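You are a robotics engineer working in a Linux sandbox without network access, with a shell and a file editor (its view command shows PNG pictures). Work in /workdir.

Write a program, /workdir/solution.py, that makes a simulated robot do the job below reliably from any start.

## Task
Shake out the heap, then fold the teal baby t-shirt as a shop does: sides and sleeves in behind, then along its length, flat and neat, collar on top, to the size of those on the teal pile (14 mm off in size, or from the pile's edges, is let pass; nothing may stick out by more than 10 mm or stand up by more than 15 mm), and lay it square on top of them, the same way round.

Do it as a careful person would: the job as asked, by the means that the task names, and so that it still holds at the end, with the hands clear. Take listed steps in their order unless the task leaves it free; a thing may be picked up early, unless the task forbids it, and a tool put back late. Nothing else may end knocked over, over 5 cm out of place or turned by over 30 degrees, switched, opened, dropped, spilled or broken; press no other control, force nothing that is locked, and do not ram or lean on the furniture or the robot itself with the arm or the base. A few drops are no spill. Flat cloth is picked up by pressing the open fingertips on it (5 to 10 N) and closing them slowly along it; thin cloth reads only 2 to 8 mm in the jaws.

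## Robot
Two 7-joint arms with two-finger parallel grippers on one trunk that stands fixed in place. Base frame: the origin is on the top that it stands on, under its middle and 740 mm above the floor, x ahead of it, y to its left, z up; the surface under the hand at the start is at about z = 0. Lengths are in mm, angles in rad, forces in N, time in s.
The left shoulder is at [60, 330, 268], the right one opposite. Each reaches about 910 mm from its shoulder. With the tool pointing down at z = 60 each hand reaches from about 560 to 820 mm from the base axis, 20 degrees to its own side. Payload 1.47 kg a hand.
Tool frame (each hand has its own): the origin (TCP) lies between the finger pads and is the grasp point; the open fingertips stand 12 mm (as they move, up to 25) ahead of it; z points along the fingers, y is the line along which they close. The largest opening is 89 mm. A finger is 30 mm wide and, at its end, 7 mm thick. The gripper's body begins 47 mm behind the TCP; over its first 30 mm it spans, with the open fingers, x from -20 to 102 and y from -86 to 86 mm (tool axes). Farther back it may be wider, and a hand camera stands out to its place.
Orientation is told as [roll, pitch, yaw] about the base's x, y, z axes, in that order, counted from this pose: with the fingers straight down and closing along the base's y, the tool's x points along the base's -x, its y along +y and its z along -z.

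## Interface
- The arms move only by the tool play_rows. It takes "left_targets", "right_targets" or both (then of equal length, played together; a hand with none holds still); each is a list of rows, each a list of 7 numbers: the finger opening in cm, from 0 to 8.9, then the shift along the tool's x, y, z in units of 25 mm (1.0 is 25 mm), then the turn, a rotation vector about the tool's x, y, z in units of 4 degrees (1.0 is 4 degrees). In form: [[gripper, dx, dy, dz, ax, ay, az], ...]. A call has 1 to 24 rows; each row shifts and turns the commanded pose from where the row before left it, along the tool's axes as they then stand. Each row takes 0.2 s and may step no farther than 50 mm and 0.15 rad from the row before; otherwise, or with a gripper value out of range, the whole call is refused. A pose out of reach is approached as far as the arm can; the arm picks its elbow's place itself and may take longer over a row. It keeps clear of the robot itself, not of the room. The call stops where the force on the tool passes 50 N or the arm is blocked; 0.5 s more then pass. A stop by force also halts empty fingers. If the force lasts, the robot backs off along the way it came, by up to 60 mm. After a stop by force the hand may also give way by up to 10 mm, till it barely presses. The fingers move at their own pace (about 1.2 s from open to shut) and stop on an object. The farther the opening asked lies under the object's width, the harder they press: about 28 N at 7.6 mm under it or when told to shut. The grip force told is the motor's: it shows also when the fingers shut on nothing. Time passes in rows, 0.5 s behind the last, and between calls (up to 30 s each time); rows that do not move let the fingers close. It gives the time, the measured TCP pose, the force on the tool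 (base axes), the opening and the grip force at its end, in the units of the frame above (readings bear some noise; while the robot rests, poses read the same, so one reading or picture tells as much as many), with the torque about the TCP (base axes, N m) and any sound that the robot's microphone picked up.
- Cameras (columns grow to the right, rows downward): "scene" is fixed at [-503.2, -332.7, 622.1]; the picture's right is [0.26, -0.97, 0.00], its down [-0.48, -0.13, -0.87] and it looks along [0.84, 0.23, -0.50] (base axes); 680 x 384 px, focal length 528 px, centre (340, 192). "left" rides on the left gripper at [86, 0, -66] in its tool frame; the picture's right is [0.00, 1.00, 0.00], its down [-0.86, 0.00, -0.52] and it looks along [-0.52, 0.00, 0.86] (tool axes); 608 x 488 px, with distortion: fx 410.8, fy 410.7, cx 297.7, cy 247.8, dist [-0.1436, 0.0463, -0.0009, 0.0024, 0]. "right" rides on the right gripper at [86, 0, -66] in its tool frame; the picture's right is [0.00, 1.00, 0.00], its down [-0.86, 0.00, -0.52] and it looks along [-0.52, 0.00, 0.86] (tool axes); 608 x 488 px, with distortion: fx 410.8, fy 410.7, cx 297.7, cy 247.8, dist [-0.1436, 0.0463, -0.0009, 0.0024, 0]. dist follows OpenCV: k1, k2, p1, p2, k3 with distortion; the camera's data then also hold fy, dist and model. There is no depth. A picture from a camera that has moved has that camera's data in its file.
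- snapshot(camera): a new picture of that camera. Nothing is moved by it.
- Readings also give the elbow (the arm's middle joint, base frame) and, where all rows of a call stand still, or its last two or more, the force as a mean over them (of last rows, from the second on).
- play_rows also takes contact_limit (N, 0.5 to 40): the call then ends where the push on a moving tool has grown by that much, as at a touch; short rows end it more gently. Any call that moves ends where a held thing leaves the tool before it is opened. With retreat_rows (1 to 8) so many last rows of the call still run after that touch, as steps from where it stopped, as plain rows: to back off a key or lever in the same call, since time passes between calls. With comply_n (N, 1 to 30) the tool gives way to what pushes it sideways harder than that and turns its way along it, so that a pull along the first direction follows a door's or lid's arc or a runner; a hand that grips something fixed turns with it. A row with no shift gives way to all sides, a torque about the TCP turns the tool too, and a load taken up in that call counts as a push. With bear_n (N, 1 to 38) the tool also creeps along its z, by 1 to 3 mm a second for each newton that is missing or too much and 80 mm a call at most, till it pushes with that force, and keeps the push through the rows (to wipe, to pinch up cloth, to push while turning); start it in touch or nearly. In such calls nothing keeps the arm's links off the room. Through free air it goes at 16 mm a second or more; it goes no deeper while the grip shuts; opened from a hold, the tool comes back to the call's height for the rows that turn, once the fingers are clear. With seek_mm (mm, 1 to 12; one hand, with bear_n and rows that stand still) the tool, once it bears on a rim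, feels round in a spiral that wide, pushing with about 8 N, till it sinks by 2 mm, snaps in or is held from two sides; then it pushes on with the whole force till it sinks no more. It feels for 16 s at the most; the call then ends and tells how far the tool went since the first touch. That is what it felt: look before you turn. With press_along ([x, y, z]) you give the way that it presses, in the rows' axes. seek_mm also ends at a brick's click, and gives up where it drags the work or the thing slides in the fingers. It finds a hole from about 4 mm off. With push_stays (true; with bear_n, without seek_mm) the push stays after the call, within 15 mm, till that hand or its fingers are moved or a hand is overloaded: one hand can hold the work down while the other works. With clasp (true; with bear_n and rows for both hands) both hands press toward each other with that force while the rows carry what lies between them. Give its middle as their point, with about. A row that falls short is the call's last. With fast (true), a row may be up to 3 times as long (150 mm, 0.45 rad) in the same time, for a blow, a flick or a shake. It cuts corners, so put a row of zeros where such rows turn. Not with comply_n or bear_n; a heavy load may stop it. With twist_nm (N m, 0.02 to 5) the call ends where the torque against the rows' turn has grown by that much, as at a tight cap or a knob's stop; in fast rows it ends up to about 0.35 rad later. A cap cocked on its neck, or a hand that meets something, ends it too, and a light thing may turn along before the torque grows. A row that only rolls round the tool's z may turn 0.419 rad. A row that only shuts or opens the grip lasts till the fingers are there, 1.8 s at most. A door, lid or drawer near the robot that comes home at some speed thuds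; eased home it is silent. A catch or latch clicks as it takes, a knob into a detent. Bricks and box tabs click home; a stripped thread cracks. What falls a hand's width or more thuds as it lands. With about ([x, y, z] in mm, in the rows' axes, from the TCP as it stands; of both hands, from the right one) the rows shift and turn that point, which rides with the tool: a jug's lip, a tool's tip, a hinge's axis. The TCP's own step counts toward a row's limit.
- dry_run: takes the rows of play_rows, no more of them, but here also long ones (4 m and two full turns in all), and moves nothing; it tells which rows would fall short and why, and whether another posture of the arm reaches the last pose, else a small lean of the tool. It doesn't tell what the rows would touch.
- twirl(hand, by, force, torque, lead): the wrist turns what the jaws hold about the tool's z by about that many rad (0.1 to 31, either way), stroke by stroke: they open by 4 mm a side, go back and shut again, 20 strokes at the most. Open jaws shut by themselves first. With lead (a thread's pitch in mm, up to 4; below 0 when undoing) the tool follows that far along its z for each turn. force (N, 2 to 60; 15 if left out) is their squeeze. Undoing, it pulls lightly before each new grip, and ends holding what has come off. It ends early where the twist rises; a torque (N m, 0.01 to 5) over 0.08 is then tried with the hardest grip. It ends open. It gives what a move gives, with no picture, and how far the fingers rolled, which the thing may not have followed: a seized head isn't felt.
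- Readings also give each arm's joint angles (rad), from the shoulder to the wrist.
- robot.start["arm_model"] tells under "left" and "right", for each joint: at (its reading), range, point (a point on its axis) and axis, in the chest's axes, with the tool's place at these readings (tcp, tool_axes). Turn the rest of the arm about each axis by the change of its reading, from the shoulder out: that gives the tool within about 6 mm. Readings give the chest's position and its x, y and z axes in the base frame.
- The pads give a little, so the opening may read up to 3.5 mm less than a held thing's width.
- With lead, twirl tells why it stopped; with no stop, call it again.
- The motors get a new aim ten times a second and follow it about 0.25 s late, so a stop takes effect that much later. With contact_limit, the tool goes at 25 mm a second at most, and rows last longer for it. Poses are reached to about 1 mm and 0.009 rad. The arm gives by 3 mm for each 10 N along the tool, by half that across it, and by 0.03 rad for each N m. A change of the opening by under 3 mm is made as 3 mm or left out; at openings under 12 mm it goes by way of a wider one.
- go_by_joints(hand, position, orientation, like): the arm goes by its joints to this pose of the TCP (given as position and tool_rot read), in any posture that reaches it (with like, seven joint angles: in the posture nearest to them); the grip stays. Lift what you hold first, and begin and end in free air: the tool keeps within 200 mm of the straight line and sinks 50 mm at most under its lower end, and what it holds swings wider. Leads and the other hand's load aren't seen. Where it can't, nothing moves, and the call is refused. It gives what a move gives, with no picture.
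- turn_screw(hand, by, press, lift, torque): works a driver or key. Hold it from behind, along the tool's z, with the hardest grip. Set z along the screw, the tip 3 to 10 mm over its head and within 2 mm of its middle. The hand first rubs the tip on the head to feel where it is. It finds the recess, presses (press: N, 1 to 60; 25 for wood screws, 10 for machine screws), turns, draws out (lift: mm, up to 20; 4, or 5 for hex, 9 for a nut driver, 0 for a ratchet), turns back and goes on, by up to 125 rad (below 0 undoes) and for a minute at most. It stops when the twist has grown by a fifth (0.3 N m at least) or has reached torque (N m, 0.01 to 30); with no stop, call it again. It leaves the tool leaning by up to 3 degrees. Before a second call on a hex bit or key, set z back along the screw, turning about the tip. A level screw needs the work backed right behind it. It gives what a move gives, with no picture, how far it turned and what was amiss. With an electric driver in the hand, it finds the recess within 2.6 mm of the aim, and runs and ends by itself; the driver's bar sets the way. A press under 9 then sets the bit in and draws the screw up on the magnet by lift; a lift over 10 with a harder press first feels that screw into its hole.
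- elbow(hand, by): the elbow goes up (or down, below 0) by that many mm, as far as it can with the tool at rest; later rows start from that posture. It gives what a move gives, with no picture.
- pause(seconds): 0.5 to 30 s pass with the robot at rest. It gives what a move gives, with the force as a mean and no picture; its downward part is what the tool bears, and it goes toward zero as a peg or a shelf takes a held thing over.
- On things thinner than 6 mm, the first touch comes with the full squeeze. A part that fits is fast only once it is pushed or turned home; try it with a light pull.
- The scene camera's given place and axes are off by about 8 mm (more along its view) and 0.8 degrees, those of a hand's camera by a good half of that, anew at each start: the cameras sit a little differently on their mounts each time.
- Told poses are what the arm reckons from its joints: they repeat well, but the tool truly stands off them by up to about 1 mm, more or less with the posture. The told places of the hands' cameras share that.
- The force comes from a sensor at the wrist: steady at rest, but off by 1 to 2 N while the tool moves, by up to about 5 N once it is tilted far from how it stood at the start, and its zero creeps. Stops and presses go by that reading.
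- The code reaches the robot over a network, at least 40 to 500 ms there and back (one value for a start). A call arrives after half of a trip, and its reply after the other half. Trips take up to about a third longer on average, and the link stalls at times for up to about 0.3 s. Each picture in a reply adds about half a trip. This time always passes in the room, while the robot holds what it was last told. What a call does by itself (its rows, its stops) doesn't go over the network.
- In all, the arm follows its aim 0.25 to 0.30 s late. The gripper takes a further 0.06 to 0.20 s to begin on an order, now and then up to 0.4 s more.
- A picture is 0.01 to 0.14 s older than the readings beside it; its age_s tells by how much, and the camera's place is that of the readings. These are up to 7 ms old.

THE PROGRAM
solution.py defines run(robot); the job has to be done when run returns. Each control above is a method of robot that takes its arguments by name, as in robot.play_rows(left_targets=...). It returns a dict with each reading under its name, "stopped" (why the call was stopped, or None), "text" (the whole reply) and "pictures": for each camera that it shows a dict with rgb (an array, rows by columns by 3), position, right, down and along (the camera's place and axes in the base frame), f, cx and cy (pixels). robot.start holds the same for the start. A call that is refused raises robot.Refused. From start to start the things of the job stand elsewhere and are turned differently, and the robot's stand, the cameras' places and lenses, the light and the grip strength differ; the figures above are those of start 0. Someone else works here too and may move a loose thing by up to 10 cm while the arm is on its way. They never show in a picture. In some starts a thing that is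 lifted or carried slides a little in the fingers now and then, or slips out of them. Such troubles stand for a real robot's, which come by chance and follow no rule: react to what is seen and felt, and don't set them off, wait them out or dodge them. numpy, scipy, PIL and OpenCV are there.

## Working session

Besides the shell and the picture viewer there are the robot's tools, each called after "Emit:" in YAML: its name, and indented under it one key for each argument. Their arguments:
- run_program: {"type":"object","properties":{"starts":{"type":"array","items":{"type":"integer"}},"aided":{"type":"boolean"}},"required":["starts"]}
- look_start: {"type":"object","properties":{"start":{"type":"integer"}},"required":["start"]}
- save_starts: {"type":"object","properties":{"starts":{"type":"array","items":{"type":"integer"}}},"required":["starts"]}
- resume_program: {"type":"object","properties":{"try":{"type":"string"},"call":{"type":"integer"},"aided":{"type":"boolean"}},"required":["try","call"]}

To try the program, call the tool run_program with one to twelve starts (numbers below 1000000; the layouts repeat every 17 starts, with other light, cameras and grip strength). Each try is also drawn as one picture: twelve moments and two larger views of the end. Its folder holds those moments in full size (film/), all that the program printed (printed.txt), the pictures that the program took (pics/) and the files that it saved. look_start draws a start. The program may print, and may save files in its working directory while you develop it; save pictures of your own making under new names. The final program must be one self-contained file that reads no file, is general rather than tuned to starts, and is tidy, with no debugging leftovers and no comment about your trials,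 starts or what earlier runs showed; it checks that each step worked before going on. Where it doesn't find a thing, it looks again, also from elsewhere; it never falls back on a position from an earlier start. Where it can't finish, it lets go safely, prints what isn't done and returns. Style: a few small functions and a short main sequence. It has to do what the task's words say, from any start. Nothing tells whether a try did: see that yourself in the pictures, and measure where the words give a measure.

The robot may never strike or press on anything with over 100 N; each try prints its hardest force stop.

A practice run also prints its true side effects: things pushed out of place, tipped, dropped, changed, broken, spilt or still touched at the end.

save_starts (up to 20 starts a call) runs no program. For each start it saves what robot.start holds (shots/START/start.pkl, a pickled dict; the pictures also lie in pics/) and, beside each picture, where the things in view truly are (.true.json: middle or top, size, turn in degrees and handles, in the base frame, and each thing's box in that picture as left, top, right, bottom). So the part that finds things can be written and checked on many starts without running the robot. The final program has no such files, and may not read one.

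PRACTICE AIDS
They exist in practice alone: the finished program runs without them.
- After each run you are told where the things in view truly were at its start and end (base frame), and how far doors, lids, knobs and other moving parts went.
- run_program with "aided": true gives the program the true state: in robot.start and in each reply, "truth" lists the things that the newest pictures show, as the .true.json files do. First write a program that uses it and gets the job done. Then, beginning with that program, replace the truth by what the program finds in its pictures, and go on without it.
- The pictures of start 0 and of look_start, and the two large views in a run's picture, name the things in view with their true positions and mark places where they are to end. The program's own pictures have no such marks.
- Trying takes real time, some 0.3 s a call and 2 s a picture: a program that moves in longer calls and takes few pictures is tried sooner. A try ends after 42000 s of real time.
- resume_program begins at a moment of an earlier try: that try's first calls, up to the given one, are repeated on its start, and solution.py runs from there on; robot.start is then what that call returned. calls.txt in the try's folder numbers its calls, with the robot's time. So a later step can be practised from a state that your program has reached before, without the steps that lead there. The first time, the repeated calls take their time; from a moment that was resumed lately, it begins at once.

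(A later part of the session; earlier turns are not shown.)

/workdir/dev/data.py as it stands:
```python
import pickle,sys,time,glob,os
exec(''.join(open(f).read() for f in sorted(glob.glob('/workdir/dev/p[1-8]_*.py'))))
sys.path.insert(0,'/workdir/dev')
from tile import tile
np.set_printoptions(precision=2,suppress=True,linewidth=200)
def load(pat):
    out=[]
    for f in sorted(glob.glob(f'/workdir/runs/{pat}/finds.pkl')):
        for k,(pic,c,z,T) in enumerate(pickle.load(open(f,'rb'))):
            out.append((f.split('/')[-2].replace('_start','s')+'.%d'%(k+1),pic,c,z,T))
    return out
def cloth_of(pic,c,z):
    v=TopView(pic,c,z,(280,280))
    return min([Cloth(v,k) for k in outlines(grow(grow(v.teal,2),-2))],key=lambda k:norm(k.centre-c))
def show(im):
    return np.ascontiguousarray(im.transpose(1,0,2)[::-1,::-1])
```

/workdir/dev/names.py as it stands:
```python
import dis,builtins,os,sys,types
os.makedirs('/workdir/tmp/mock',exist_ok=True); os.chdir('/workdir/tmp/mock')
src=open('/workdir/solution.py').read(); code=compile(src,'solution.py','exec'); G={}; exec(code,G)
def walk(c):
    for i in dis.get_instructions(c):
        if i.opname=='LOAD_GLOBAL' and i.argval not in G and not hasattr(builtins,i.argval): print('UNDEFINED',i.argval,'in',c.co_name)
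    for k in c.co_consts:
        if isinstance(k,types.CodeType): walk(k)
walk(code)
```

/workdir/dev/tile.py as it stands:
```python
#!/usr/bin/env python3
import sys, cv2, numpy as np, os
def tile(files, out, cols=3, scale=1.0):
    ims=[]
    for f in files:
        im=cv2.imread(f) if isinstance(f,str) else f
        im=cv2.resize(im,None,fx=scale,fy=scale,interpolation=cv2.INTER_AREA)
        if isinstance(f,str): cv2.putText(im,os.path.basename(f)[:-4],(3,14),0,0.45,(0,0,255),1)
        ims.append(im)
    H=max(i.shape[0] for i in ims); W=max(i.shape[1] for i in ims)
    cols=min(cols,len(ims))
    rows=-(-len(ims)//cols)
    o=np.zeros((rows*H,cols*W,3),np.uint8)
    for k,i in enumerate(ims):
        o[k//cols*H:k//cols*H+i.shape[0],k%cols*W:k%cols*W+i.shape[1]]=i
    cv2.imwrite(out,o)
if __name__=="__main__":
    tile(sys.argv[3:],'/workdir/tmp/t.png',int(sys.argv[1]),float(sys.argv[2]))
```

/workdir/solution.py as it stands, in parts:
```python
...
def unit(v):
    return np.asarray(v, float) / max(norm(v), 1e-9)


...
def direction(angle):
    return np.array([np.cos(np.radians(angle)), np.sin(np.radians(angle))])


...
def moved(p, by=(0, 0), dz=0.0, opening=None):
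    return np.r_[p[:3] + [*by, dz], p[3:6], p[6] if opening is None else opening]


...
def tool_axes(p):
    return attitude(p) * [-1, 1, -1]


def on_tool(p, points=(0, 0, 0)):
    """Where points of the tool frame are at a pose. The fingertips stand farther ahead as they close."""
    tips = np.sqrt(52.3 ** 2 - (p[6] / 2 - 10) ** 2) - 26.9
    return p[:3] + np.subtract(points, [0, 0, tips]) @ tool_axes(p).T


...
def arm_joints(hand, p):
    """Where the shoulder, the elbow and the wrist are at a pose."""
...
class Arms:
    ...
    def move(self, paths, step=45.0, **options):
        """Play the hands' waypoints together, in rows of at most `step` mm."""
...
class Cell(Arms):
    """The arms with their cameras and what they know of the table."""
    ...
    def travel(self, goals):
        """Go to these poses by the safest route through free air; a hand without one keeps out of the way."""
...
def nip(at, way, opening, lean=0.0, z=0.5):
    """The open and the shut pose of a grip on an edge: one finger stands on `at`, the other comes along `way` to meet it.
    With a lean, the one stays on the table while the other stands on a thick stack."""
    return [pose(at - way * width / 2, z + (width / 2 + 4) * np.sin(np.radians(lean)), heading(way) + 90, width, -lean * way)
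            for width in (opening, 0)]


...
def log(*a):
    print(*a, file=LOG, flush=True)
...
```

```bash
cd /workdir
for d in runs/03[4567]_start*; do grep -A12 "^staged" $d/log.txt | grep -E "mv t=.* r cmd\[[-0-9]+, [-0-9]+, [0-9], .*-1[345], 0\]" | sed "s|^|$d |" | cut -c1-200; done; head -c 1500 runs/037_start332/calls.txt
```

```text
runs/034_start10   mv t=359.9 real=2232 r cmd[249, -70, 1, 188, 2, -14, 0] got[252, -76, 29] yaw-172 w7.2 F[0, -3, 14] 
runs/034_start12   mv t=353.8 real=2246 r cmd[249, -61, 1, 188, 2, -14, 0] got[252, -66, 30] yaw-172 w6.9 F[1, -3, 14] 
runs/034_start3   mv t=322.8 real=2129 r cmd[248, -64, 1, 188, 2, -14, 0] got[251, -69, 29] yaw-172 w6.7 F[0, -3, 13] 
runs/034_start5   mv t=337.2 real=2297 r cmd[248, -66, 1, 189, 2, -14, 0] got[250, -71, 30] yaw-171 w6.8 F[-1, -3, 15] 
runs/034_start8   mv t=328.4 real=2144 r cmd[245, -60, 1, 188, 2, -14, 0] got[248, -65, 29] yaw-172 w7.5 F[1, -4, 14] 
runs/034_start9   mv t=292.6 real=1908 r cmd[234, -78, 1, 171, -2, -14, 0] got[236, -82, 29] yaw171 w7.6 F[-1, -5, 22] 
runs/035_start108   mv t=418.9 real=1696 r cmd[244, -61, 1, 178, -1, -14, 0] got[246, -66, 29] yaw177 w7.2 F[0, -5, 18] 
runs/035_start126   mv t=441.4 real=1841 r cmd[246, -73, 1, 182, 1, -14, 0] got[248, -78, 30] yaw-178 w6.8 F[0, -4, 16] 
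runs/035_start144   mv t=411.5 real=1697 r cmd[248, -72, 1, 185, 1, -14, 0] got[250, -77, 30] yaw-175 w7.4 F[1, -3, 12] 
runs/035_start180   mv t=366.4 real=1600 r cmd[239, -64, 1, 179, 0, -14, 0] got[240, -70, 29] yaw179 w7.7 F[-1, -4, 15] 
runs/035_start199   mv t=356.3 real=1495 r cmd[232, -64, 1, 176, -1, -14, 0] got[234, -69, 29] yaw177 w7.1 F[-1, -5, 19] 
runs/035_start35   mv t=479.8 real=2009 r cmd[242, -61, 1, 182, 0, -14, 0] got[244, -66, 29] yaw-178 w6.7 F[1, -4, 16] 
runs/035_start54   mv t=391.8 real=1742 r cmd[232, -71, 1, 176, -1, -14, 0] got[234, -73, 31] yaw176 w6.8 F[-2, -1, 20] 
runs/035_start72   mv t=389.0 real=1752 r cmd[244, -63, 1, 181, 0, -14, 0] got[246, -68, 30] yaw-179 w6.5 F[0, -4, 19] 
runs/036_start310   mv t=915.8 real=4978 r cmd[239, -62, 1, 174, -1, -14, 0] got[241, -67, 30] yaw174 w7.3 F[-2, -6, 22] 
runs/036_start311   mv t=341.7 real=1842 r cmd[240, -71, 1, 180, 0, -14, 0] got[242, -76, 29] yaw180 w7.6 F[0, -4, 18] 
runs/036_start313   mv t=853.4 real=4392 r cmd[237, -59, 1, 179, 0, -14, 0] got[239, -63, 30] yaw179 w7.3 F[-2, -6, 23] 
runs/036_start315   mv t=365.6 real=2009 r cmd[239, -71, 1, 182, 1, -14, 0] got[242, -75, 31] yaw-178 w7.6 F[0, -5, 22] 
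runs/036_start317   mv t=345.2 real=1957 r cmd[232, -56, 1, 178, -1, -14, 0] got[234, -60, 32] yaw178 w8.4 F[-1, -6, 23] 
runs/036_start319   mv t=412.8 real=2121 r cmd[249, -65, 1, 189, 2, -14, 0] got[252, -70, 29] yaw-171 w6.8 F[1, -2, 12] 
runs/036_start320   mv t=363.9 real=2097 r cmd[244, -64, 1, 178, 0, -14, 0] got[246, -69, 30] yaw178 w6.7 F[-1, -6, 19] 
runs/036_start321   mv t=326.2 real=1797 r cmd[246, -67, 1, 184, 1, -14, 0] got[248, -73, 29] yaw-176 w8.0 F[1, -4, 15] 
runs/037_start323   mv t=373.5 real=2424 r cmd[245, -71, 1, 181, 0, -14, 0] got[247, -76, 29] yaw-179 w7.6 F[0, -4, 14] 
runs/037_start324   mv t=400.7 real=2667 r cmd[326, -57, 1, 176, -1, -14, 0] got[328, -63, 30] yaw176 w6.8 F[0, -3, 12] 
runs/037_start326   mv t=357.0 real=2614 r cmd[228, -77, 1, 171, -2, -14, 0] got[230, -81, 30] yaw171 w8.0 F[-1, -5, 24] 
runs/037_start327   mv t=367.5 real=2472 r cmd[231, -62, 1, 176, -1, -14, 0] got[233, -67, 30] yaw176 w8.0 F[-2, -5, 22] 
runs/037_start329   mv t=400.4 real=2689 r cmd[245, -62, 1, 180, 0, -14, 0] got[247, -67, 30] yaw180 w6.7 F[0, -5, 19] 
runs/037_start331   mv t=310.3 real=2064 r cmd[234, -67, 1, 175, -1, -14, 0] got[236, -72, 29] yaw175 w7.6 F[-2, -4, 19] 
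runs/037_start332   mv t=303.1 real=2059 r cmd[242, -75, 1, 178, 0, -14, 0] got[242, -97, 29] yaw178 w22.9 F[0, -2, 6] stopped in row 16 (right hand): the force on the tool passed its limit at 67 N (t
runs/037_start333   mv t=336.9 real=2147 r cmd[234, -73, 1, 176, -1, -14, 0] got[237, -77, 32] yaw176 w7.2 F[-1, 1, 6] stopped in row 16 (right hand): the force on the tool passed its limit at 62 N (t
runs/037_start335   mv t=368.2 real=2248 r cmd[259, -65, 1, 168, -3, -14, 0] got[259, -69, 29] yaw168 w7.6 F[0, -4, 16] 
runs/037_start336   mv t=301.9 real=2068 r cmd[247, -67, 1, 183, 1, -14, 0] got[249, -70, 30] yaw-177 w7.2 F[1, 1, 9] 
runs/037_start339   mv t=302.0 real=2155 r cmd[247, -57, 1, 185, 1, -14, 0] got[250, -62, 29] yaw-175 w7.1 F[1, -3, 14] 
runs/037_start339   mv t=807.3 real=4878 r cmd[243, -76, 1, 178, -1, -14, 0] got[245, -81, 29] yaw178 w7.6 F[-1, -4, 17] 
1 4.9 s go_by_joints
2 9.7 s go_by_joints
3 9.8 s snapshot
4 10.0 s snapshot
5 14.1 s go_by_joints
6 18.4 s go_by_joints
7 18.5 s snapshot
8 18.7 s snapshot
9 24.3 s go_by_joints
10 29.3 s go_by_joints
11 29.4 s snapshot
12 29.6 s snapshot
13 33.3 s go_by_joints
14 37.2 s go_by_joints
15 37.3 s snapshot
16 37.5 s snapshot
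17 45.9 s go_by_joints
18 49.5 s go_by_joints
19 50.6 s pause
20 50.7 s snapshot
21 52.1 s play_rows
22 53.2 s pause
23 53.3 s snapshot
24 54.8 s play_rows
25 55.9 s pause
26 56.0 s snapshot
27 59.1 s play_rows
28 60.2 s pause
29 60.3 s snapshot
30 61.6 s play_rows
31 65.7 s go_by_joints
32 66.8 s pause
33 66.9 s snapshot
34 69.1 s go_by_joints
35 70.1 s play_rows
36 74.2 s play_rows
37 79.6 s play_rows
38 81.2 s play_rows
39 84.3 s play_rows
40 88.3 s play_rows
41 90.5 s play_rows
42 92.0 s play_rows
43 95.2 s go_by_joints
44 98.2 s go_by_joints
45 99.6 s play_rows
46 100.7 s pause
47 100.8 s snapshot
48 105.6 s go_by_joints
49 107.7 s go_by_joints
50 108.8 s play_rows
51 113.2 s play_rows
52 115.8 s play_rows
53 118.6 s play_rows
54 121.9 s play_rows
55 124.1 s play_rows
56 125.5 s play_rows
57 129.2 s go_by_joints
58 131.1 s go_by_joints
59 132.4 s play_rows
60 133.6 s pause
61 133.7 s snapshot
62 136.9 s go_by_joints
63 141.1 s go_by_joints
64 142.6 s play_rows
65 146.4 s play_rows
66 148.6 s play_rows
67 151.2 s play_rows
68 153.1 s play_rows
69 157.0 s go_by_joints
70 158.8 s go_by_joints
71 160.1 s play_rows
72 161.2 s pause
73 161.3 s snapshot
74 162
```

```bash
cd /workdir; cat dev/t_arm.py | head -60; python3 - <<'E'
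import pickle
s=pickle.load(open('shots/0/start.pkl','rb'))
for h in ('right',):
    print(s['arm_model'][h])
E
```

```text
exec(open('/workdir/dev/data.py').read())
import re,ast
res=[]
for f in sorted(glob.glob('/workdir/runs/03[2-9]_*/log.txt')):
    at=dict(PARKS); bad=False
    for l in open(f):
        if 'SETBACK' in l and 'would meet' in l:
            bad=True
            for h in HANDS:
                pos=ast.literal_eval(re.search(h+r'_position: (\[.*?\])',l)[1]); rot=ast.literal_eval(re.search(h+r'_tool_rot: (\[.*?\])',l)[1]); w=float(re.search(h+r'_gripper_width: ([\d.]+)',l)[1])
                p=pose(pos,pos[2],np.degrees(rot[2]),w); p[:3]+=np.array(pos)-on_tool(p); at[h]=p
            print('BAD',f[14:26],re.search(r'would meet [a-z ]+',l)[0],round(arm_margin(at['left'],'right',at['right'])),round(arm_margin(at['right'],'left',at['left'])),round(pair_margin(at['left'],at['right'])))
            break
        if l.startswith('  mv swing'):
            m=re.match(r'  mv swing (\w+) (\[.*?\])',l); at[m[1]]=np.array(ast.literal_eval(m[2]),float)
        elif l.startswith('  mv t'):
            for h,c in re.findall(r'([lr]) cmd(\[.*?\])',l): at['left' if h=='l' else 'right']=np.array(ast.literal_eval(c),float)
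        else: continue
        res.append((min(arm_margin(at['left'],'right',at['right']),arm_margin(at['right'],'left',at['left'])),f[14:26],at['left'].round().tolist(),at['right'].round().tolist()))
res.sort()
for r in res[:14]: print(round(r[0]),*r[1:])
print(len(res),[round(res[i][0]) for i in (20,50,100,200)])
{'at': [-1.06954, -0.54018, 0.48869, 2.10522, 0.24435, 1.5242, 2.48762], 'range': [[-3.05433, 3.05433], [-2.02458, 2.05949], [-3.05433, 3.05433], [-0.05236, 3.15905], [-3.05433, 3.05433], [-1.65806, 3.10669], [-3.05433, 3.05433]], 'point': [[60.0, -330.0, 0.0], [60.0, -330.0, 0.0], [-12.4, -197.9, 251.3], [28.3, -220.9, 275.2], [314.2, -416.0, 334.5], [314.2, -416.0, 334.5], [374.6, -462.2, 237.5]], 'axis': [[0.0, 0.0, 1.0], [0.877, 0.4806, 0.0], [-0.2472, 0.451, 0.8576], [0.5808, 0.7774, -0.2414], [0.7933, -0.607, -0.0461], [0.6077, 0.7942, 0.0001], [0.0005, -0.0002, -1.0]], 'slides': [False, False, False, False, False, False, False], 'tcp': [374.6, -462.2, 87.7], 'tool_axes': [[-1.0, -0.0008, -0.0005], [-0.0008, 1.0, -0.0002], [0.0005, -0.0002, -1.0]]}
```

```bash
cd /workdir; cat dev/build.sh; cp solution.py dev/old/sol_m14.py; cat > dev/e13.py <<'E'
V = dict()
def check_time(c): pass
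def J(cell): return np.round(cell.reading["right_joint angles"], 2).tolist()
def run(robot):
    cell = Cell(robot)
    cell.pile_at = np.array([200., -560.])
    for x, y, yaw in ((242, -75, 178), (234, -73, 176), (245, -60, 180), (270, -50, 180)):
        way = direction(yaw - 90)
        track = nip(np.array([x, y]), way, 44, 14)
        track = np.array(track) + [0, 0, 30, 0, 0, 0, 0]
        cell.travel({})
        cell.travel({"right": moved(track[0], dz=105)})
        print("above", x, y, J(cell))
        closing = ((0, 6), (0, 0), (0.2, 0), (0.4, 0), (0.6, 0), (1, 0))
        for share, dz in closing:
            p = moved(track[0] + share * (track[1] - track[0]), dz=dz)
            t = cell.reading["time_s"]
            cell.move({"right": p}, step=12)
            print("  ", share, dz, "dt %.1f" % (cell.reading["time_s"] - t), J(cell), (np.array(cell.reading["right_position"]) - on_tool(p)).round(1), cell.reading["right_elbow"])
        cell.move({"right": moved(p, dz=100)})
E
dev/build.sh e13.py; tail -5 solution.py
```

```text
#!/bin/bash
# build.sh main.py  -> debug build
cd /workdir/dev; cat p[1-8]_*.py dbg.py "$@" > ../solution.py; python3 -c "import ast;ast.parse(open('/workdir/solution.py').read())"
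python3 /workdir/dev/names.py
            p = moved(track[0] + share * (track[1] - track[0]), dz=dz)
            t = cell.reading["time_s"]
            cell.move({"right": p}, step=12)
            print("  ", share, dz, "dt %.1f" % (cell.reading["time_s"] - t), J(cell), (np.array(cell.reading["right_position"]) - on_tool(p)).round(1), cell.reading["right_elbow"])
        cell.move({"right": moved(p, dz=100)})
```

Emit:
run_program:
  starts: [332]
  aided: true

```text
start 332: the program ran to its end; ended at 78 s after 47 calls; force stops 0; side effects: none; picture: runs/038_start332/film.png
truly, at the start (base frame, mm): teal baby t-shirt middle [133.0, -106.0, 32.0], its own corners (two of the hem, then the upper outer ends) [[86.0, -141.0, 2.0], [119.0, -129.0, 2.0], [216.0, -157.0, 5.0], [98.0, -33.0, 6.0]], the middle of its top edge [217.0, -61.0, 8.0], 23% lying open; folded baby t-shirt middle [222.0, -595.0, 30.0], turned -64.0 degrees; filler leaflet middle [537.0, -670.0, 133.0], turned -90.0 degrees; box leaflet middle [537.0, 180.0, 133.0], turned -90.0 degrees; folded baby t-shirt middle [227.0, -583.0, 10.0], turned -67.0 degrees; small wicker basket middle [463.0, -350.0, 35.0], turned -90.0 degrees; purple washcloth middle [469.0, -359.0, 28.0], its own corners [[479.0, -351.0, 11.0], [563.0, -323.0, 19.0], [568.0, -302.0, 27.0], [359.0, -298.0, 27.0]], 25% lying open
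truly, at the end (base frame, mm): teal baby t-shirt middle [133.0, -106.0, 32.0], its own corners (two of the hem, then the upper outer ends) [[86.0, -141.0, 2.0], [119.0, -129.0, 2.0], [216.0, -157.0, 5.0], [98.0, -33.0, 6.0]], the middle of its top edge [217.0, -61.0, 8.0], 23% lying open; box leaflet middle [537.0, 180.0, 133.0], turned -90.0 degrees; small wicker basket middle [463.0, -350.0, 35.0], turned -90.0 degrees; purple washcloth middle [469.0, -359.0, 28.0], its own corners [[479.0, -351.0, 11.0], [563.0, -323.0, 19.0], [568.0, -302.0, 27.0], [359.0, -298.0, 27.0]], 25% lying open
.13, 3.02, 0.34, 0.32, 0.58] [-0.2 -0.2 -0.8] [32.9, -383.0, 559.9]
   0 0 dt 0.8 [1.0, -0.35, -0.15, 3.02, 0.36, 0.29, 0.55] [ 0.3 -0.7 -0.3] [39.1, -377.2, 560.9]
   0.2 0 dt 1.4 [1.01, -0.33, -0.14, 3.01, 0.37, 0.28, 0.56] [ 0.1 -0.5 -0.4] [42.0, -374.1, 562.2]
   0.4 0 dt 1.4 [1.03, -0.31, -0.14, 3.0, 0.39, 0.27, 0.56] [ 0.1 -0.1 -0.8] [45.9, -369.0, 563.0]
   0.6 0 dt 1.4 [1.04, -0.3, -0.14, 2.99, 0.4, 0.26, 0.56] [ 0.3 -0.6 -0. ] [48.0, -365.0, 562.9]
   1 0 dt 1.4 [1.08, -0.25, -0.15, 2.97, 0.43, 0.24, 0.56] [-0.1 -0.8 -0.8] [56.0, -354.0, 565.0]
above 234 -73 [0.87, -0.76, -0.04, 2.91, 0.17, 0.81, 0.8]
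   0 6 dt 2.4 [1.0, -0.4, -0.12, 3.04, 0.31, 0.32, 0.66] [ 0.4 -0.6 -0.6] [30.0, -387.9, 558.0]
   0 0 dt 0.9 [1.02, -0.36, -0.13, 3.04, 0.34, 0.28, 0.65] [-0.2 -0.6 -0.7] [37.0, -381.0, 559.9]
   0.2 0 dt 1.3 [1.03, -0.35, -0.13, 3.04, 0.35, 0.26, 0.65] [ 0.3 -0.5 -0.6] [39.1, -377.7, 561.0]
   0.4 0 dt 1.4 [1.04, -0.33, -0.13, 3.02, 0.36, 0.26, 0.65] [ 0.2  0.3 -0.2] [43.1, -373.2, 562.0]
   0.6 0 dt 1.4 [1.06, -0.31, -0.13, 3.01, 0.37, 0.25, 0.65] [ 0.5 -0.7 -0.2] [46.0, -368.9, 563.0]
   1 0 dt 1.3 [1.1, -0.27, -0.14, 2.99, 0.4, 0.22, 0.65] [-0.1 -0.  -0.3] [53.9, -356.8, 564.0]
above 245 -60 [0.87, -0.66, -0.04, 2.86, 0.2, 0.77, 0.7]
   0 6 dt 2.5 [1.01, -0.32, -0.13, 2.97, 0.38, 0.31, 0.53] [ 0.2 -0.2 -0.4] [43.1, -368.7, 563.0]
   0 0 dt 0.8 [1.03, -0.29, -0.15, 2.97, 0.41, 0.28, 0.5] [ 0.2 -0.5 -0.3] [49.9, -362.0, 564.0]
   0.2 0 dt 1.4 [1.04, -0.27, -0.14, 2.96, 0.42, 0.28, 0.51] [-0.1 -0.5 -0.2] [52.1, -359.2, 564.0]
   0.4 0 dt 1.3 [1.06, -0.26, -0.14, 2.95, 0.43, 0.27, 0.51] [-0.7 -0.2 -0.8] [55.0, -355.0, 564.9]
   0.6 0 dt 1.4 [1.06, -0.24, -0.14, 2.94, 0.44, 0.26, 0.51] [-0.3 -0.6  0.1] [57.0, -351.0, 565.0]
   1 0 dt 1.4 [1.1, -0.2, -0.14, 2.92, 0.48, 0.24, 0.5] [-0.1 -0.9 -0.6] [63.0, -340.0, 566.0]
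above 270 -50 [0.79, -0.54, 0.0, 2.78, 0.25, 0.74, 0.62]
   0 6 dt 2.6 [0.91, -0.22, -0.06, 2.88, 0.46, 0.34, 0.43] [-0.1 -0.5 -0.3] [53.9, -342.1, 564.9]
   0 0 dt 0.8 [0.93, -0.2, -0.06, 2.88, 0.49, 0.31, 0.41] [ 0.1 -0.5  0.4] [59.0, -336.9, 566.1]
   0.2 0 dt 1.4 [0.93, -0.18, -0.06, 2.87, 0.5, 0.3, 0.41] [-0.1 -0.2 -0.3] [61.9, -333.0, 566.0]
   0.4 0 dt 1.4 [0.94, -0.17, -0.05, 2.86, 0.5, 0.3, 0.42] [-0.1 -0.1  0.1] [64.1, -329.9, 566.1]
   0.6 0 dt 0.8 [0.95, -0.15, -0.05, 2.85, 0.51, 0.3, 0.42] [-0.3 -0.6 -0.6] [66.0, -324.9, 566.0]
   1 0 dt 1.4 [0.96, -0.12, -0.04, 2.83, 0.53, 0.28, 0.42] [-0.1 -0.7 -0.2] [71.9, -317.1, 565.1]
```

```bash
cd /workdir; cp dev/old/sol_m14.py solution.py; cat dev/data.py; cat > dev/t_j6.py <<'E'
exec(open('/workdir/dev/data.py').read())
import re,ast
def bend(hand,p):
    shoulder, elbow, wrist = arm_joints(hand, p)
    f = unit(wrist - elbow); n = unit(np.cross(wrist - shoulder, elbow - shoulder))
    out=[]
    for s in (1,-1):
        g = Rotation.from_rotvec(s*12.7*n, degrees=True).apply(f)
        out.append(np.arccos(g @ tool_axes(p)[:,2]))
    return np.round(out,2)
for x,y,yaw,dz in ((242,-75,178,30),(234,-73,176,30),(270,-50,180,30),(242,-75,178,0),(234,-73,176,0),(245,-60,180,0),(326,-57,176,0)):
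    t=np.array(nip(np.array([x,y]),direction(yaw-90),44,14))+[0,0,dz,0,0,0,0]
    print(x,y,dz,bend('right',t[0]),bend('right',t[1]), 'lean5',bend('right',t[1]+[0,0,0,0,5,0,0]), 'vertical', bend('right',t[1]*[1,1,1,1,0,0,1]))
res=[]
for f in sorted(glob.glob('/workdir/runs/03[67]_*/log.txt')):
    for l in open(f):
        if l.startswith('  mv t'):
            for h,c in re.findall(r'([lr]) cmd(\[.*?\])',l):
                p=np.array(ast.literal_eval(c),float); res.append((bend('left' if h=='l' else 'right',p).min(),h,c,f[14:26]))
res.sort()
for r in res[:60:2]: print(*r)
E
python3 dev/t_j6.py
```

```text
import pickle,sys,time,glob,os
exec(''.join(open(f).read() for f in sorted(glob.glob('/workdir/dev/p[1-8]_*.py'))))
sys.path.insert(0,'/workdir/dev')
from tile import tile
np.set_printoptions(precision=2,suppress=True,linewidth=200)
def load(pat):
    out=[]
    for f in sorted(glob.glob(f'/workdir/runs/{pat}/finds.pkl')):
        for k,(pic,c,z,T) in enumerate(pickle.load(open(f,'rb'))):
            out.append((f.split('/')[-2].replace('_start','s')+'.%d'%(k+1),pic,c,z,T))
    return out
def cloth_of(pic,c,z):
    v=TopView(pic,c,z,(280,280))
    return min([Cloth(v,k) for k in outlines(grow(grow(v.teal,2),-2))],key=lambda k:norm(k.centre-c))
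def show(im):
    return np.ascontiguousarray(im.transpose(1,0,2)[::-1,::-1])
242 -75 30 [0.81 0.39] [0.75 0.33] lean5 [0.82 0.42] vertical [0.95 0.5 ]
234 -73 30 [0.8  0.38] [0.74 0.32] lean5 [0.81 0.41] vertical [0.95 0.5 ]
270 -50 30 [0.78 0.37] [0.75 0.34] lean5 [0.83 0.43] vertical [0.96 0.51]
242 -75 0 [0.64 0.24] [0.6  0.21] lean5 [0.68 0.31] vertical [0.82 0.37]
234 -73 0 [0.63 0.23] [0.58 0.19] lean5 [0.67 0.29] vertical [0.82 0.37]
245 -60 0 [0.64 0.24] [0.6  0.21] lean5 [0.69 0.32] vertical [0.83 0.38]
326 -57 0 [0.67 0.28] [0.66 0.26] lean5 [0.76 0.37] vertical [0.88 0.43]
0.16 r [259, -65, 1, 168, -3, -14, 0] 037_start335
0.18 r [231, -62, 1, 176, -1, -14, 0] 037_start327
0.19 r [234, -67, 1, 175, -1, -14, 0] 037_start331
0.19 r [239, -62, 1, 174, -1, -14, 0] 036_start310
0.21 r [237, -59, 1, 179, 0, -14, 0] 036_start313
0.21 r [244, -64, 1, 178, 0, -14, 0] 036_start320
0.22 r [242, -75, 1, 178, 0, -14, 0] 037_start332
0.23 r [239, -71, 1, 182, 1, -14, 0] 036_start315
0.24 r [246, -67, 1, 184, 1, -14, 0] 036_start321
0.26 r [249, -65, 1, 189, 2, -14, 0] 036_start319
0.3 l [192, 26, -8, 176, 0, 0, 89] 037_start336
0.31 l [176, 12, -8, 177, 0, 0, 89] 036_start317
0.31 l [178, 11, -8, 176, 0, 0, 89] 037_start327
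0.31 r [186, -18, -8, 184, 0, 0, 89] 036_start311
0.32 l [178, 5, -8, 179, 0, 0, 89] 036_start310
0.32 l [180, 1, -8, 177, 0, 0, 89] 037_start324
0.32 l [186, 30, -2, 268, 0, 0, 89] 037_start336
0.32 r [176, 0, -8, 179, 0, 0, 89] 036_start319
0.32 r [179, -5, -8, 179, 0, 0, 89] 036_start313
0.32 r [180, -1, -8, 175, 0, 0, 89] 037_start335
0.32 r [206, -17, -8, 180, 0, 0, 89] 036_start309
0.33 l [176, 20, -2, 262, 0, 0, 89] 036_start306
0.33 r [183, -1, -8, 178, 0, 0, 89] 036_start320
0.33 r [185, -1, -8, 182, 0, 0, 89] 036_start321
0.34 l [152, 27, 4, 172, 0, 0, 89] 036_start306
0.34 l [183, 12, -2, 263, 0, 0, 89] 037_start327
0.34 l [190, 9, -2, 269, 0, 0, 89] 036_start310
0.35 l [104, 74, 0, 261, 0, 0, 0] 036_start322
0.35 l [150, 12, 5, 176, 0, 0, 89] 037_start327
0.35 l [150, 7, 4, 183, 0, 0, 89] 037_start326
```

```bash
cd /workdir; for d in runs/03[67]_start*; do grep -E "^staged|^ON PILE|^JUDGE|^DONE|^RELIEF" $d/log.txt | awk -v d=${d:5} '{print d, $0}' | cut -c1-230; done | grep -v "RELIEF" | sed 's/own.*neck/neck/'
```

```text
036_start306 staged [12.  5.] bee 164.0
036_start310 staged [ -6. -15.] bee 142.0
036_start310 staged [-4. -9.] bee 145.0
036_start310 ON PILE [ 1. -8.] -1 0.81 beyond [-0.  4. -4.  1.]
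036_start310 JUDGE corners [[-72, -73], [76, -73], [85, 87], [-85, 73]] neck [64.  1.] top 34.0 pile [218, -594, 30] -21
036_start310 ON PILE [-1. -0.] 1 0.81 beyond [-0.  5. -3. -9.]
036_start310 JUDGE corners [[-75, -66], [74, -70], [85, 87], [-85, 76]] neck [65.  9.] top 32.0 pile [218, -594, 30] -21
036_start310 ON PILE [-1. -1.] 1 0.8 beyond [-0.  5. -3. -9.]
036_start310 JUDGE corners [[-77, -66], [74, -70], [85, 87], [-85, 76]] neck [65.  9.] top 29.0 pile [218, -594, 30] -21
036_start310 DONE
036_start311 staged [ -7. -10.] bee 145.0
036_start311 ON PILE [-1. -7.] 1 0.83 beyond [-6. -5. -2.  4.]
036_start311 JUDGE corners [[-72, -81], [74, -75], [82, 75], [-81, 71]] neck [63. -3.] top 39.0 pile [179, -545, 30] -28
036_start311 ON PILE [ 0. -2.] 2 0.83 beyond [-6.  1. -3. -0.]
036_start311 JUDGE corners [[-75, -78], [73, -74], [83, 77], [-82, 73]] neck [64.  3.] top 38.0 pile [179, -545, 30] -28
036_start311 ON PILE [ 4. -6.] 3 0.83 beyond [-2. -3. -5.  4.]
036_start311 JUDGE corners [[-78, -87], [73, -77], [75, 72], [-91, 64]] neck [61. -1.] top 26.0 pile [187, -547, 10] -30
036_start311 DONE
036_start313 staged [-13.  -2.] bee 135.0
036_start313 staged [-14.   2.] bee 132.0
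036_start313 staged [ -9. -11.] bee 138.0
036_start313 ON PILE [ -2. -10.] -3 0.67 beyond [-6.  3. -1. -1.]
036_start313 JUDGE corners [[-76, -70], [79, -63], [75, 92], [-82, 78]] neck [69.  3.] top 32.0 pile [166, -498, 30] -20
036_start313 ON PILE [-1. -0.] 1 0.79 beyond [-6.  3. -1. -3.]
036_start313 JUDGE corners [[-78, -68], [79, -63], [75, 92], [-83, 78]] neck [70.  4.] top 31.0 pile [166, -498, 30] -20
036_start313 ON PILE [-1. -0.] 2 0.77 beyond [-6.  4. -1. -3.]
036_start313 JUDGE corners [[-78, -68], [79, -63], [75, 92], [-83, 78]] neck [69.  5.] top 31.0 pile [166, -498, 30] -20
036_start313 DONE
036_start315 staged [-5. -4.] bee 136.0
036_start315 ON PILE [-4. -3.] 4 0.9 beyond [-5. 11.  3. -5.]
036_start315 JUDGE corners [[-91, 71], [-79, -71], [70, -72], [76, 82]] neck [69. 13.] top 32.0 pile [222, -595, 30] 26
036_start315 ON PILE [-1.  3.] 1 0.84 beyond [-5. 12. -0. -5.]
036_start315 JUDGE corners [[-88, 75], [-83, -66], [70, -72], [77, 82]] neck [71. 15.] top 33.0 pile [222, -595, 30] 26
036_start315 ON PILE [-3.  2.] 2 0.92 beyond [-6. 14.  0. -5.]
036_start315 JUDGE corners [[-88, 76], [-84, -67], [70, -72], [77, 82]] neck [70. 15.] top 28.0 pile [222, -595, 30] 26
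036_start317 staged [ -1. -12.] bee 145.0
036_start317 ON PILE [ 1. -7.] 2 0.76 beyond [-4. 10.  0.  5.]
036_start317 JUDGE corners [[-75, -79], [76, -67], [58, 103], [-98, 71]] neck [57.  5.] top 34.0 pile [235, -597, 10] -15
036_start317 ON PILE [-1. -1.] 0 0.83 beyond [-4. 10.  0. -0.]
036_start317 JUDGE corners [[-81, -73], [76, -67], [58, 103], [-98, 73]] neck [56.  8.] top 33.0 pile [235, -597, 10] -15
036_start317 ON PILE [-2. -0.] 2 0.8 beyond [-4.  9.  1. -0.]
036_start317 JUDGE corners [[-81, -73], [76, -67], [58, 103], [-99, 73]] neck [56.  9.] top 32.0 pile [235, -597, 10] -15
036_start317 DONE
036_start318 staged [-10.  -9.] bee 136.0
036_start318 staged [-14.  -8.] bee 126.0
036_start319 staged [-14.  -5.] bee 134.0
036_start319 staged [-10.  -5.] bee 133.0
036_start319 ON PILE [-1. -9.] 0 0.82 beyond [-3.  2. -1.  6.]
036_start319 JUDGE corners [[-72, -83], [72, -81], [72, 85], [-86, 69]] neck [73. -2.] top 33.0 pile [126, -529, 30] -30
036_start319 ON PILE [ 2. -2.] 1 0.84 beyond [-2.  3. -2. -2.]
036_start319 JUDGE corners [[-72, -79], [72, -75], [71, 87], [-86, 73]] neck [75.  4.] top 31.0 pile [126, -529, 30] -30
036_start319 ON PILE [-1. -4.] 2 0.85 beyond [-2.  3. -0. -0.]
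036_start319 JUDGE corners [[-79, -79], [70, -79], [70, 84], [-88, 71]] neck [74.  1.] top 29.0 pile [127, -529, 30] -29
036_start319 DONE
036_start320 staged [  0. -10.] bee 146.0
036_start320 ON PILE [-4. -6.] 3 0.69 beyond [-5.  9.  5. -4.]
036_start320 JUDGE corners [[-91, 69], [-74, -78], [79, -62], [68, 92]] neck [63. -7.] top 35.0 pile [212, -564, 30] -2
036_start320 ON PILE [-2.  1.] 2 0.89 beyond [-5.  9.  4. -8.]
036_start320 JUDGE corners [[-91, 72], [-76, -73], [79, -60], [69, 93]] neck [65. -3.] top 35.0 pile [212, -564, 30] -2
036_start320 ON PILE [-4.  1.] 2 0.87 beyond [-5.  9.  4. -8.]
036_start320 JUDGE corners [[-92, 73], [-79, -73], [79, -60], [69, 93]] neck [64. -2.] top 28.0 pile [212, -564, 30] -2
036_start320 DONE
036_start321 staged [-2. -5.] bee 151.0
036_start321 ON PILE [ 1. -6.] -1 0.88 beyond [-8.  2. -3.  5.]
036_start321 JUDGE corners [[-85, 74], [-74, -78], [74, -75], [82, 83]] neck [62.  2.] top 35.0 pile [201, -534, 30] 1
036_start321 ON PILE [-0.  1.] 1 0.91 beyond [-7.  5. -2.  2.]
036_start321 JUDGE corners [[-87, 78], [-75, -77], [74, -75], [82, 83]] neck [61. 11.] top 35.0 pile [201, -534, 30] 1
036_start321 ON PILE [1. 2.] 2 0.9 beyond [-7.  8. -1. -1.]
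036_start321 JUDGE corners [[-87, 78], [-79, -76], [75, -75], [83, 86]] neck [62. 11.] top 26.0 pile [201, -534, 30] 1
036_start321 DONE
036_start322 staged [ 6. -2.] bee 161.0
036_start322 staged [ 3. -4.] bee 156.0
037_start323 staged [-2. -4.] bee 147.0
037_start323 ON PILE [-2. -6.] 1 0.88 beyond [-7.  3.  2.  3.]
037_start323 JUDGE corners [[-74, -78], [72, -80], [80, 77], [-88, 65]] neck [66.  0.] top 34.0 pile [245, -573, 30] -9
037_start323 ON PILE [-3. -5.] 2 0.9 beyond [-8.  4.  4.  4.]
037_start323 JUDGE corners [[-79, -75], [75, -80], [80, 77], [-89, 66]] neck [65.  1.] top 27.0 pile [245, -573, 30] -8
037_start323 DONE
037_start324 staged [-3. -2.] bee 150.0
037_start324 staged [-5. -2.] bee 145.0
037_start324 staged [-4. -0.] bee 145.0
037_start324 ON PILE [-3. -9.] 2 0.66 beyond [-7.  4.  1.  9.]
037_start324 JUDGE corners [[-87, 91], [-62, -68], [80, -62], [75, 102]] neck [66. -0.] top 34.0 pile [189, -542, 30] 27
037_start324 ON PILE [-4. -7.] 3 0.68 beyond [-7.  5.  1.  6.]
037_start324 JUDGE corners [[-88, 91], [-65, -69], [79, -63], [75, 101]] neck [67.  2.] top 28.0 pile [189, -542, 30] 27
037_start324 DONE
037_start326 staged [ 1. -8.] bee 151.0
037_start326 ON PILE [ 1. -5.] -3 0.59 beyond [-2.  4.  0. -2.]
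037_start326 JUDGE corners [[-80, -78], [71, -77], [81, 83], [-85, 73]] neck [57.  8.] top 33.0 pile [178, -530, 30] -17
037_start326 ON PILE [ 1. -4.] -3 0.6 beyond [-2.  4.  2. -1.]
037_start326 JUDGE corners [[-85, -76], [71, -77], [81, 83], [-86, 74]] neck [57.  8.] top 30.0 pile [178, -530, 30] -17
037_start326 DONE
037_start327 staged [-7. -7.] bee 136.0
037_start327 ON PILE [ 0. -4.] 2 0.78 beyond [-1.  9.  1.  3.]
037_start327 JUDGE corners [[-70, -77], [75, -64], [69, 95], [-83, 80]] neck [69.  3.] top 35.0 pile [218, -594, 30] -21
037_start327 ON PILE [ 0. -3.] 2 0.77 beyond [-0. 10.  1.  2.]
037_start327 JUDGE corners [[-75, -77], [76, -64], [69, 96], [-85, 81]] neck [69.  6.] top 27.0 pile [218, -594, 30] -21
037_start327 DONE
037_start329 staged [-6. -6.] bee 148.0
037_start329 ON PILE [-1. -7.] -1 0.8 beyond [-5.  3. -2.  4.]
037_start329 JUDGE corners [[-69, -74], [76, -74], [83, 86], [-86, 70]] neck [62. -1.] top 37.0 pile [202, -480, 30] -6
037_start329 ON PILE [-1. -5.] -1 0.82 beyond [-4.  3. -1.  0.]
037_start329 JUDGE corners [[-77, -71], [77, -76], [85, 84], [-86, 70]] neck [63. -0.] top 30.0 pile [202, -480, 30] -6
037_start329 DONE
037_start331 staged [-9. -5.] bee 139.0
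037_start331 ON PILE [-2. -7.] 3 0.82 beyond [-7.  1. -1.  6.]
037_start331 JUDGE corners [[-84, 74], [-69, -79], [63, -75], [77, 83]] neck [64.  1.] top 40.0 pile [191, -510, 30] 26
037_start331 ON PILE [-3. -6.] 3 0.85 beyond [-8.  1.  0.  5.]
037_start331 JUDGE corners [[-81, 75], [-72, -81], [63, -82], [77, 81]] neck [65.  2.] top 28.0 pile [191, -510, 30] 26
037_start331 DONE
037_start332 staged [-3. -5.] bee 149.0
037_start332 staged [ 1. -5.] bee 157.0
037_start332 staged [-1. -5.] bee 154.0
037_start332 staged [-0. -5.] bee 154.0
037_start333 staged [-6. -3.] bee 147.0
037_start335 staged [2. 0.] bee 157.0
037_start335 staged [-6.  4.] bee 146.0
037_start335 ON PILE [-5. -7.] 2 0.84 beyond [-7.  8.  4.  9.]
037_start335 JUDGE corners [[-81, -81], [55, -87], [76, 77], [-88, 74]] neck [52. -8.] top 34.0 pile [193, -559, 30] -8
037_start335 ON PILE [-6. -6.] 2 0.84 beyond [-6.  8.  4.  8.]
037_start335 JUDGE corners [[-87, -79], [71, -70], [75, 78], [-88, 75]] neck [51. -7.] top 31.0 pile [194, -560, 30] -8
037_start335 DONE
037_start336 staged [-5. -4.] bee 151.0
037_start336 ON PILE [-0. -9.] -2 0.72 beyond [ 3.  6. -5. 11.]
037_start336 JUDGE corners [[-80, -72], [59, -82], [93, 79], [-79, 72]] neck [59. -0.] top 39.0 pile [126, -529, 30] -30
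037_start336 ON PILE [ -0. -14.] -1 0.82 beyond [ 3.  1. -3. 14.]
037_start336 JUDGE corners [[-85, -78], [73, -82], [94, 69], [-81, 66]] neck [61. -6.] top 29.0 pile [126, -529, 30] -29
037_start336 staged [-12.  -6.] bee 138.0
037_start336 staged [-15.  -5.] bee 130.0
037_start339 staged [-4. -4.] bee 148.0
037_start339 ON PILE [-1. -9.] 0 0.71 beyond [-5.  2. -1. 14.]
037_start339 JUDGE corners [[-83, 74], [-81, -81], [72, -72], [84, 80]] neck [58. -8.] top 33.0 pile [233, -581, 30] 37
037_start339 ON PILE [-2. -9.] 1 0.75 beyond [-5.  1.  0. 14.]
037_start339 JUDGE corners [[-84, 72], [-83, -82], [75, -74], [84, 80]] neck [58. -8.] top 25.0 pile [233, -581, 30] 37
037_start339 staged [-9. -1.] bee 140.0
037_start339 ON PILE [ -2. -13.] -1 0.76 beyond [-7.  1.  3.  9.]
037_start339 JUDGE corners [[-84, 71], [-69, -83], [63, -83], [75, 83]] neck [63. -1.] top 34.0 pile [233, -581, 30] 37
037_start339 ON PILE [ -5. -12.] -1 0.79 beyond [-8.  1.  5.  7.]
037_start339 JUDGE corners [[-89, 72], [-79, -78], [59, -86], [72, 84]] neck [61. -1.] top 28.0 pile [233, -581, 30] 37
037_start339 DONE
```

```bash
cd /workdir; cat dev/pair.py; python3 dev/pair.py 037
```

```text
# pair.py RUN [starts]: staged packet (in own frame) next to first on-pile picture, both 2 px/mm, with the pile rectangle
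exec(open('/workdir/dev/data.py').read())
run=sys.argv[1]
starts=sys.argv[2:] or sorted((d.split('start')[1] for d in glob.glob(f'/workdir/runs/{run}_start*')),key=int)
ims=[]
def shot(pic,f,z,label):
    im=TopView(pic,f.origin,z,(200,200)); rgb=im.rgb[...,::-1].copy()
    m=np.c_[-f.side/1.5,-f.along/1.5,f.place([120,120])-im.origin]
    rgb=cv2.warpAffine(rgb,m,(360,360),flags=cv2.WARP_INVERSE_MAP|cv2.INTER_LINEAR)
    cv2.rectangle(rgb,(180-122,180-133),(180+122,180+133),(255,0,255),1)
    cv2.putText(rgb,label,(3,14),0,0.5,(0,0,255),1); ims.append(rgb)
for s in starts:
    d=f'/workdir/runs/{run}_start{s}'
    if not os.path.exists(d+'/finds.pkl'): continue
    F=pickle.load(open(d+'/finds.pkl','rb'))
    k=-1; st=None; got=False
    for l in open(d+'/log.txt'):
        if l.startswith('find'):
            c=np.array(l.split('[')[1].split(']')[0].split(),float)
            k=next(i for i in range(k+1,len(F)) if norm(F[i][1]-c)<1)
        if l.startswith('staged'): st=k
        if l.startswith('JUDGE') and st is not None:
            pic,c,z,T=F[st]; cl=cloth_of(pic,c,z); f,size=box(cl,print_direction(cl)); shot(pic,f,16,f's{s} staged {size.round()}')
            w=l.split('pile ')[1]; pc=eval(w.split(']')[0]+']'); a=float(w.split(']')[1])
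            shot(F[k][0],Frame(pc[:2],direction(a)),58,f's{s} pile'); st=None
tile(ims,'/workdir/tmp/t.png',int(os.environ.get('COLS',4)),1)
```

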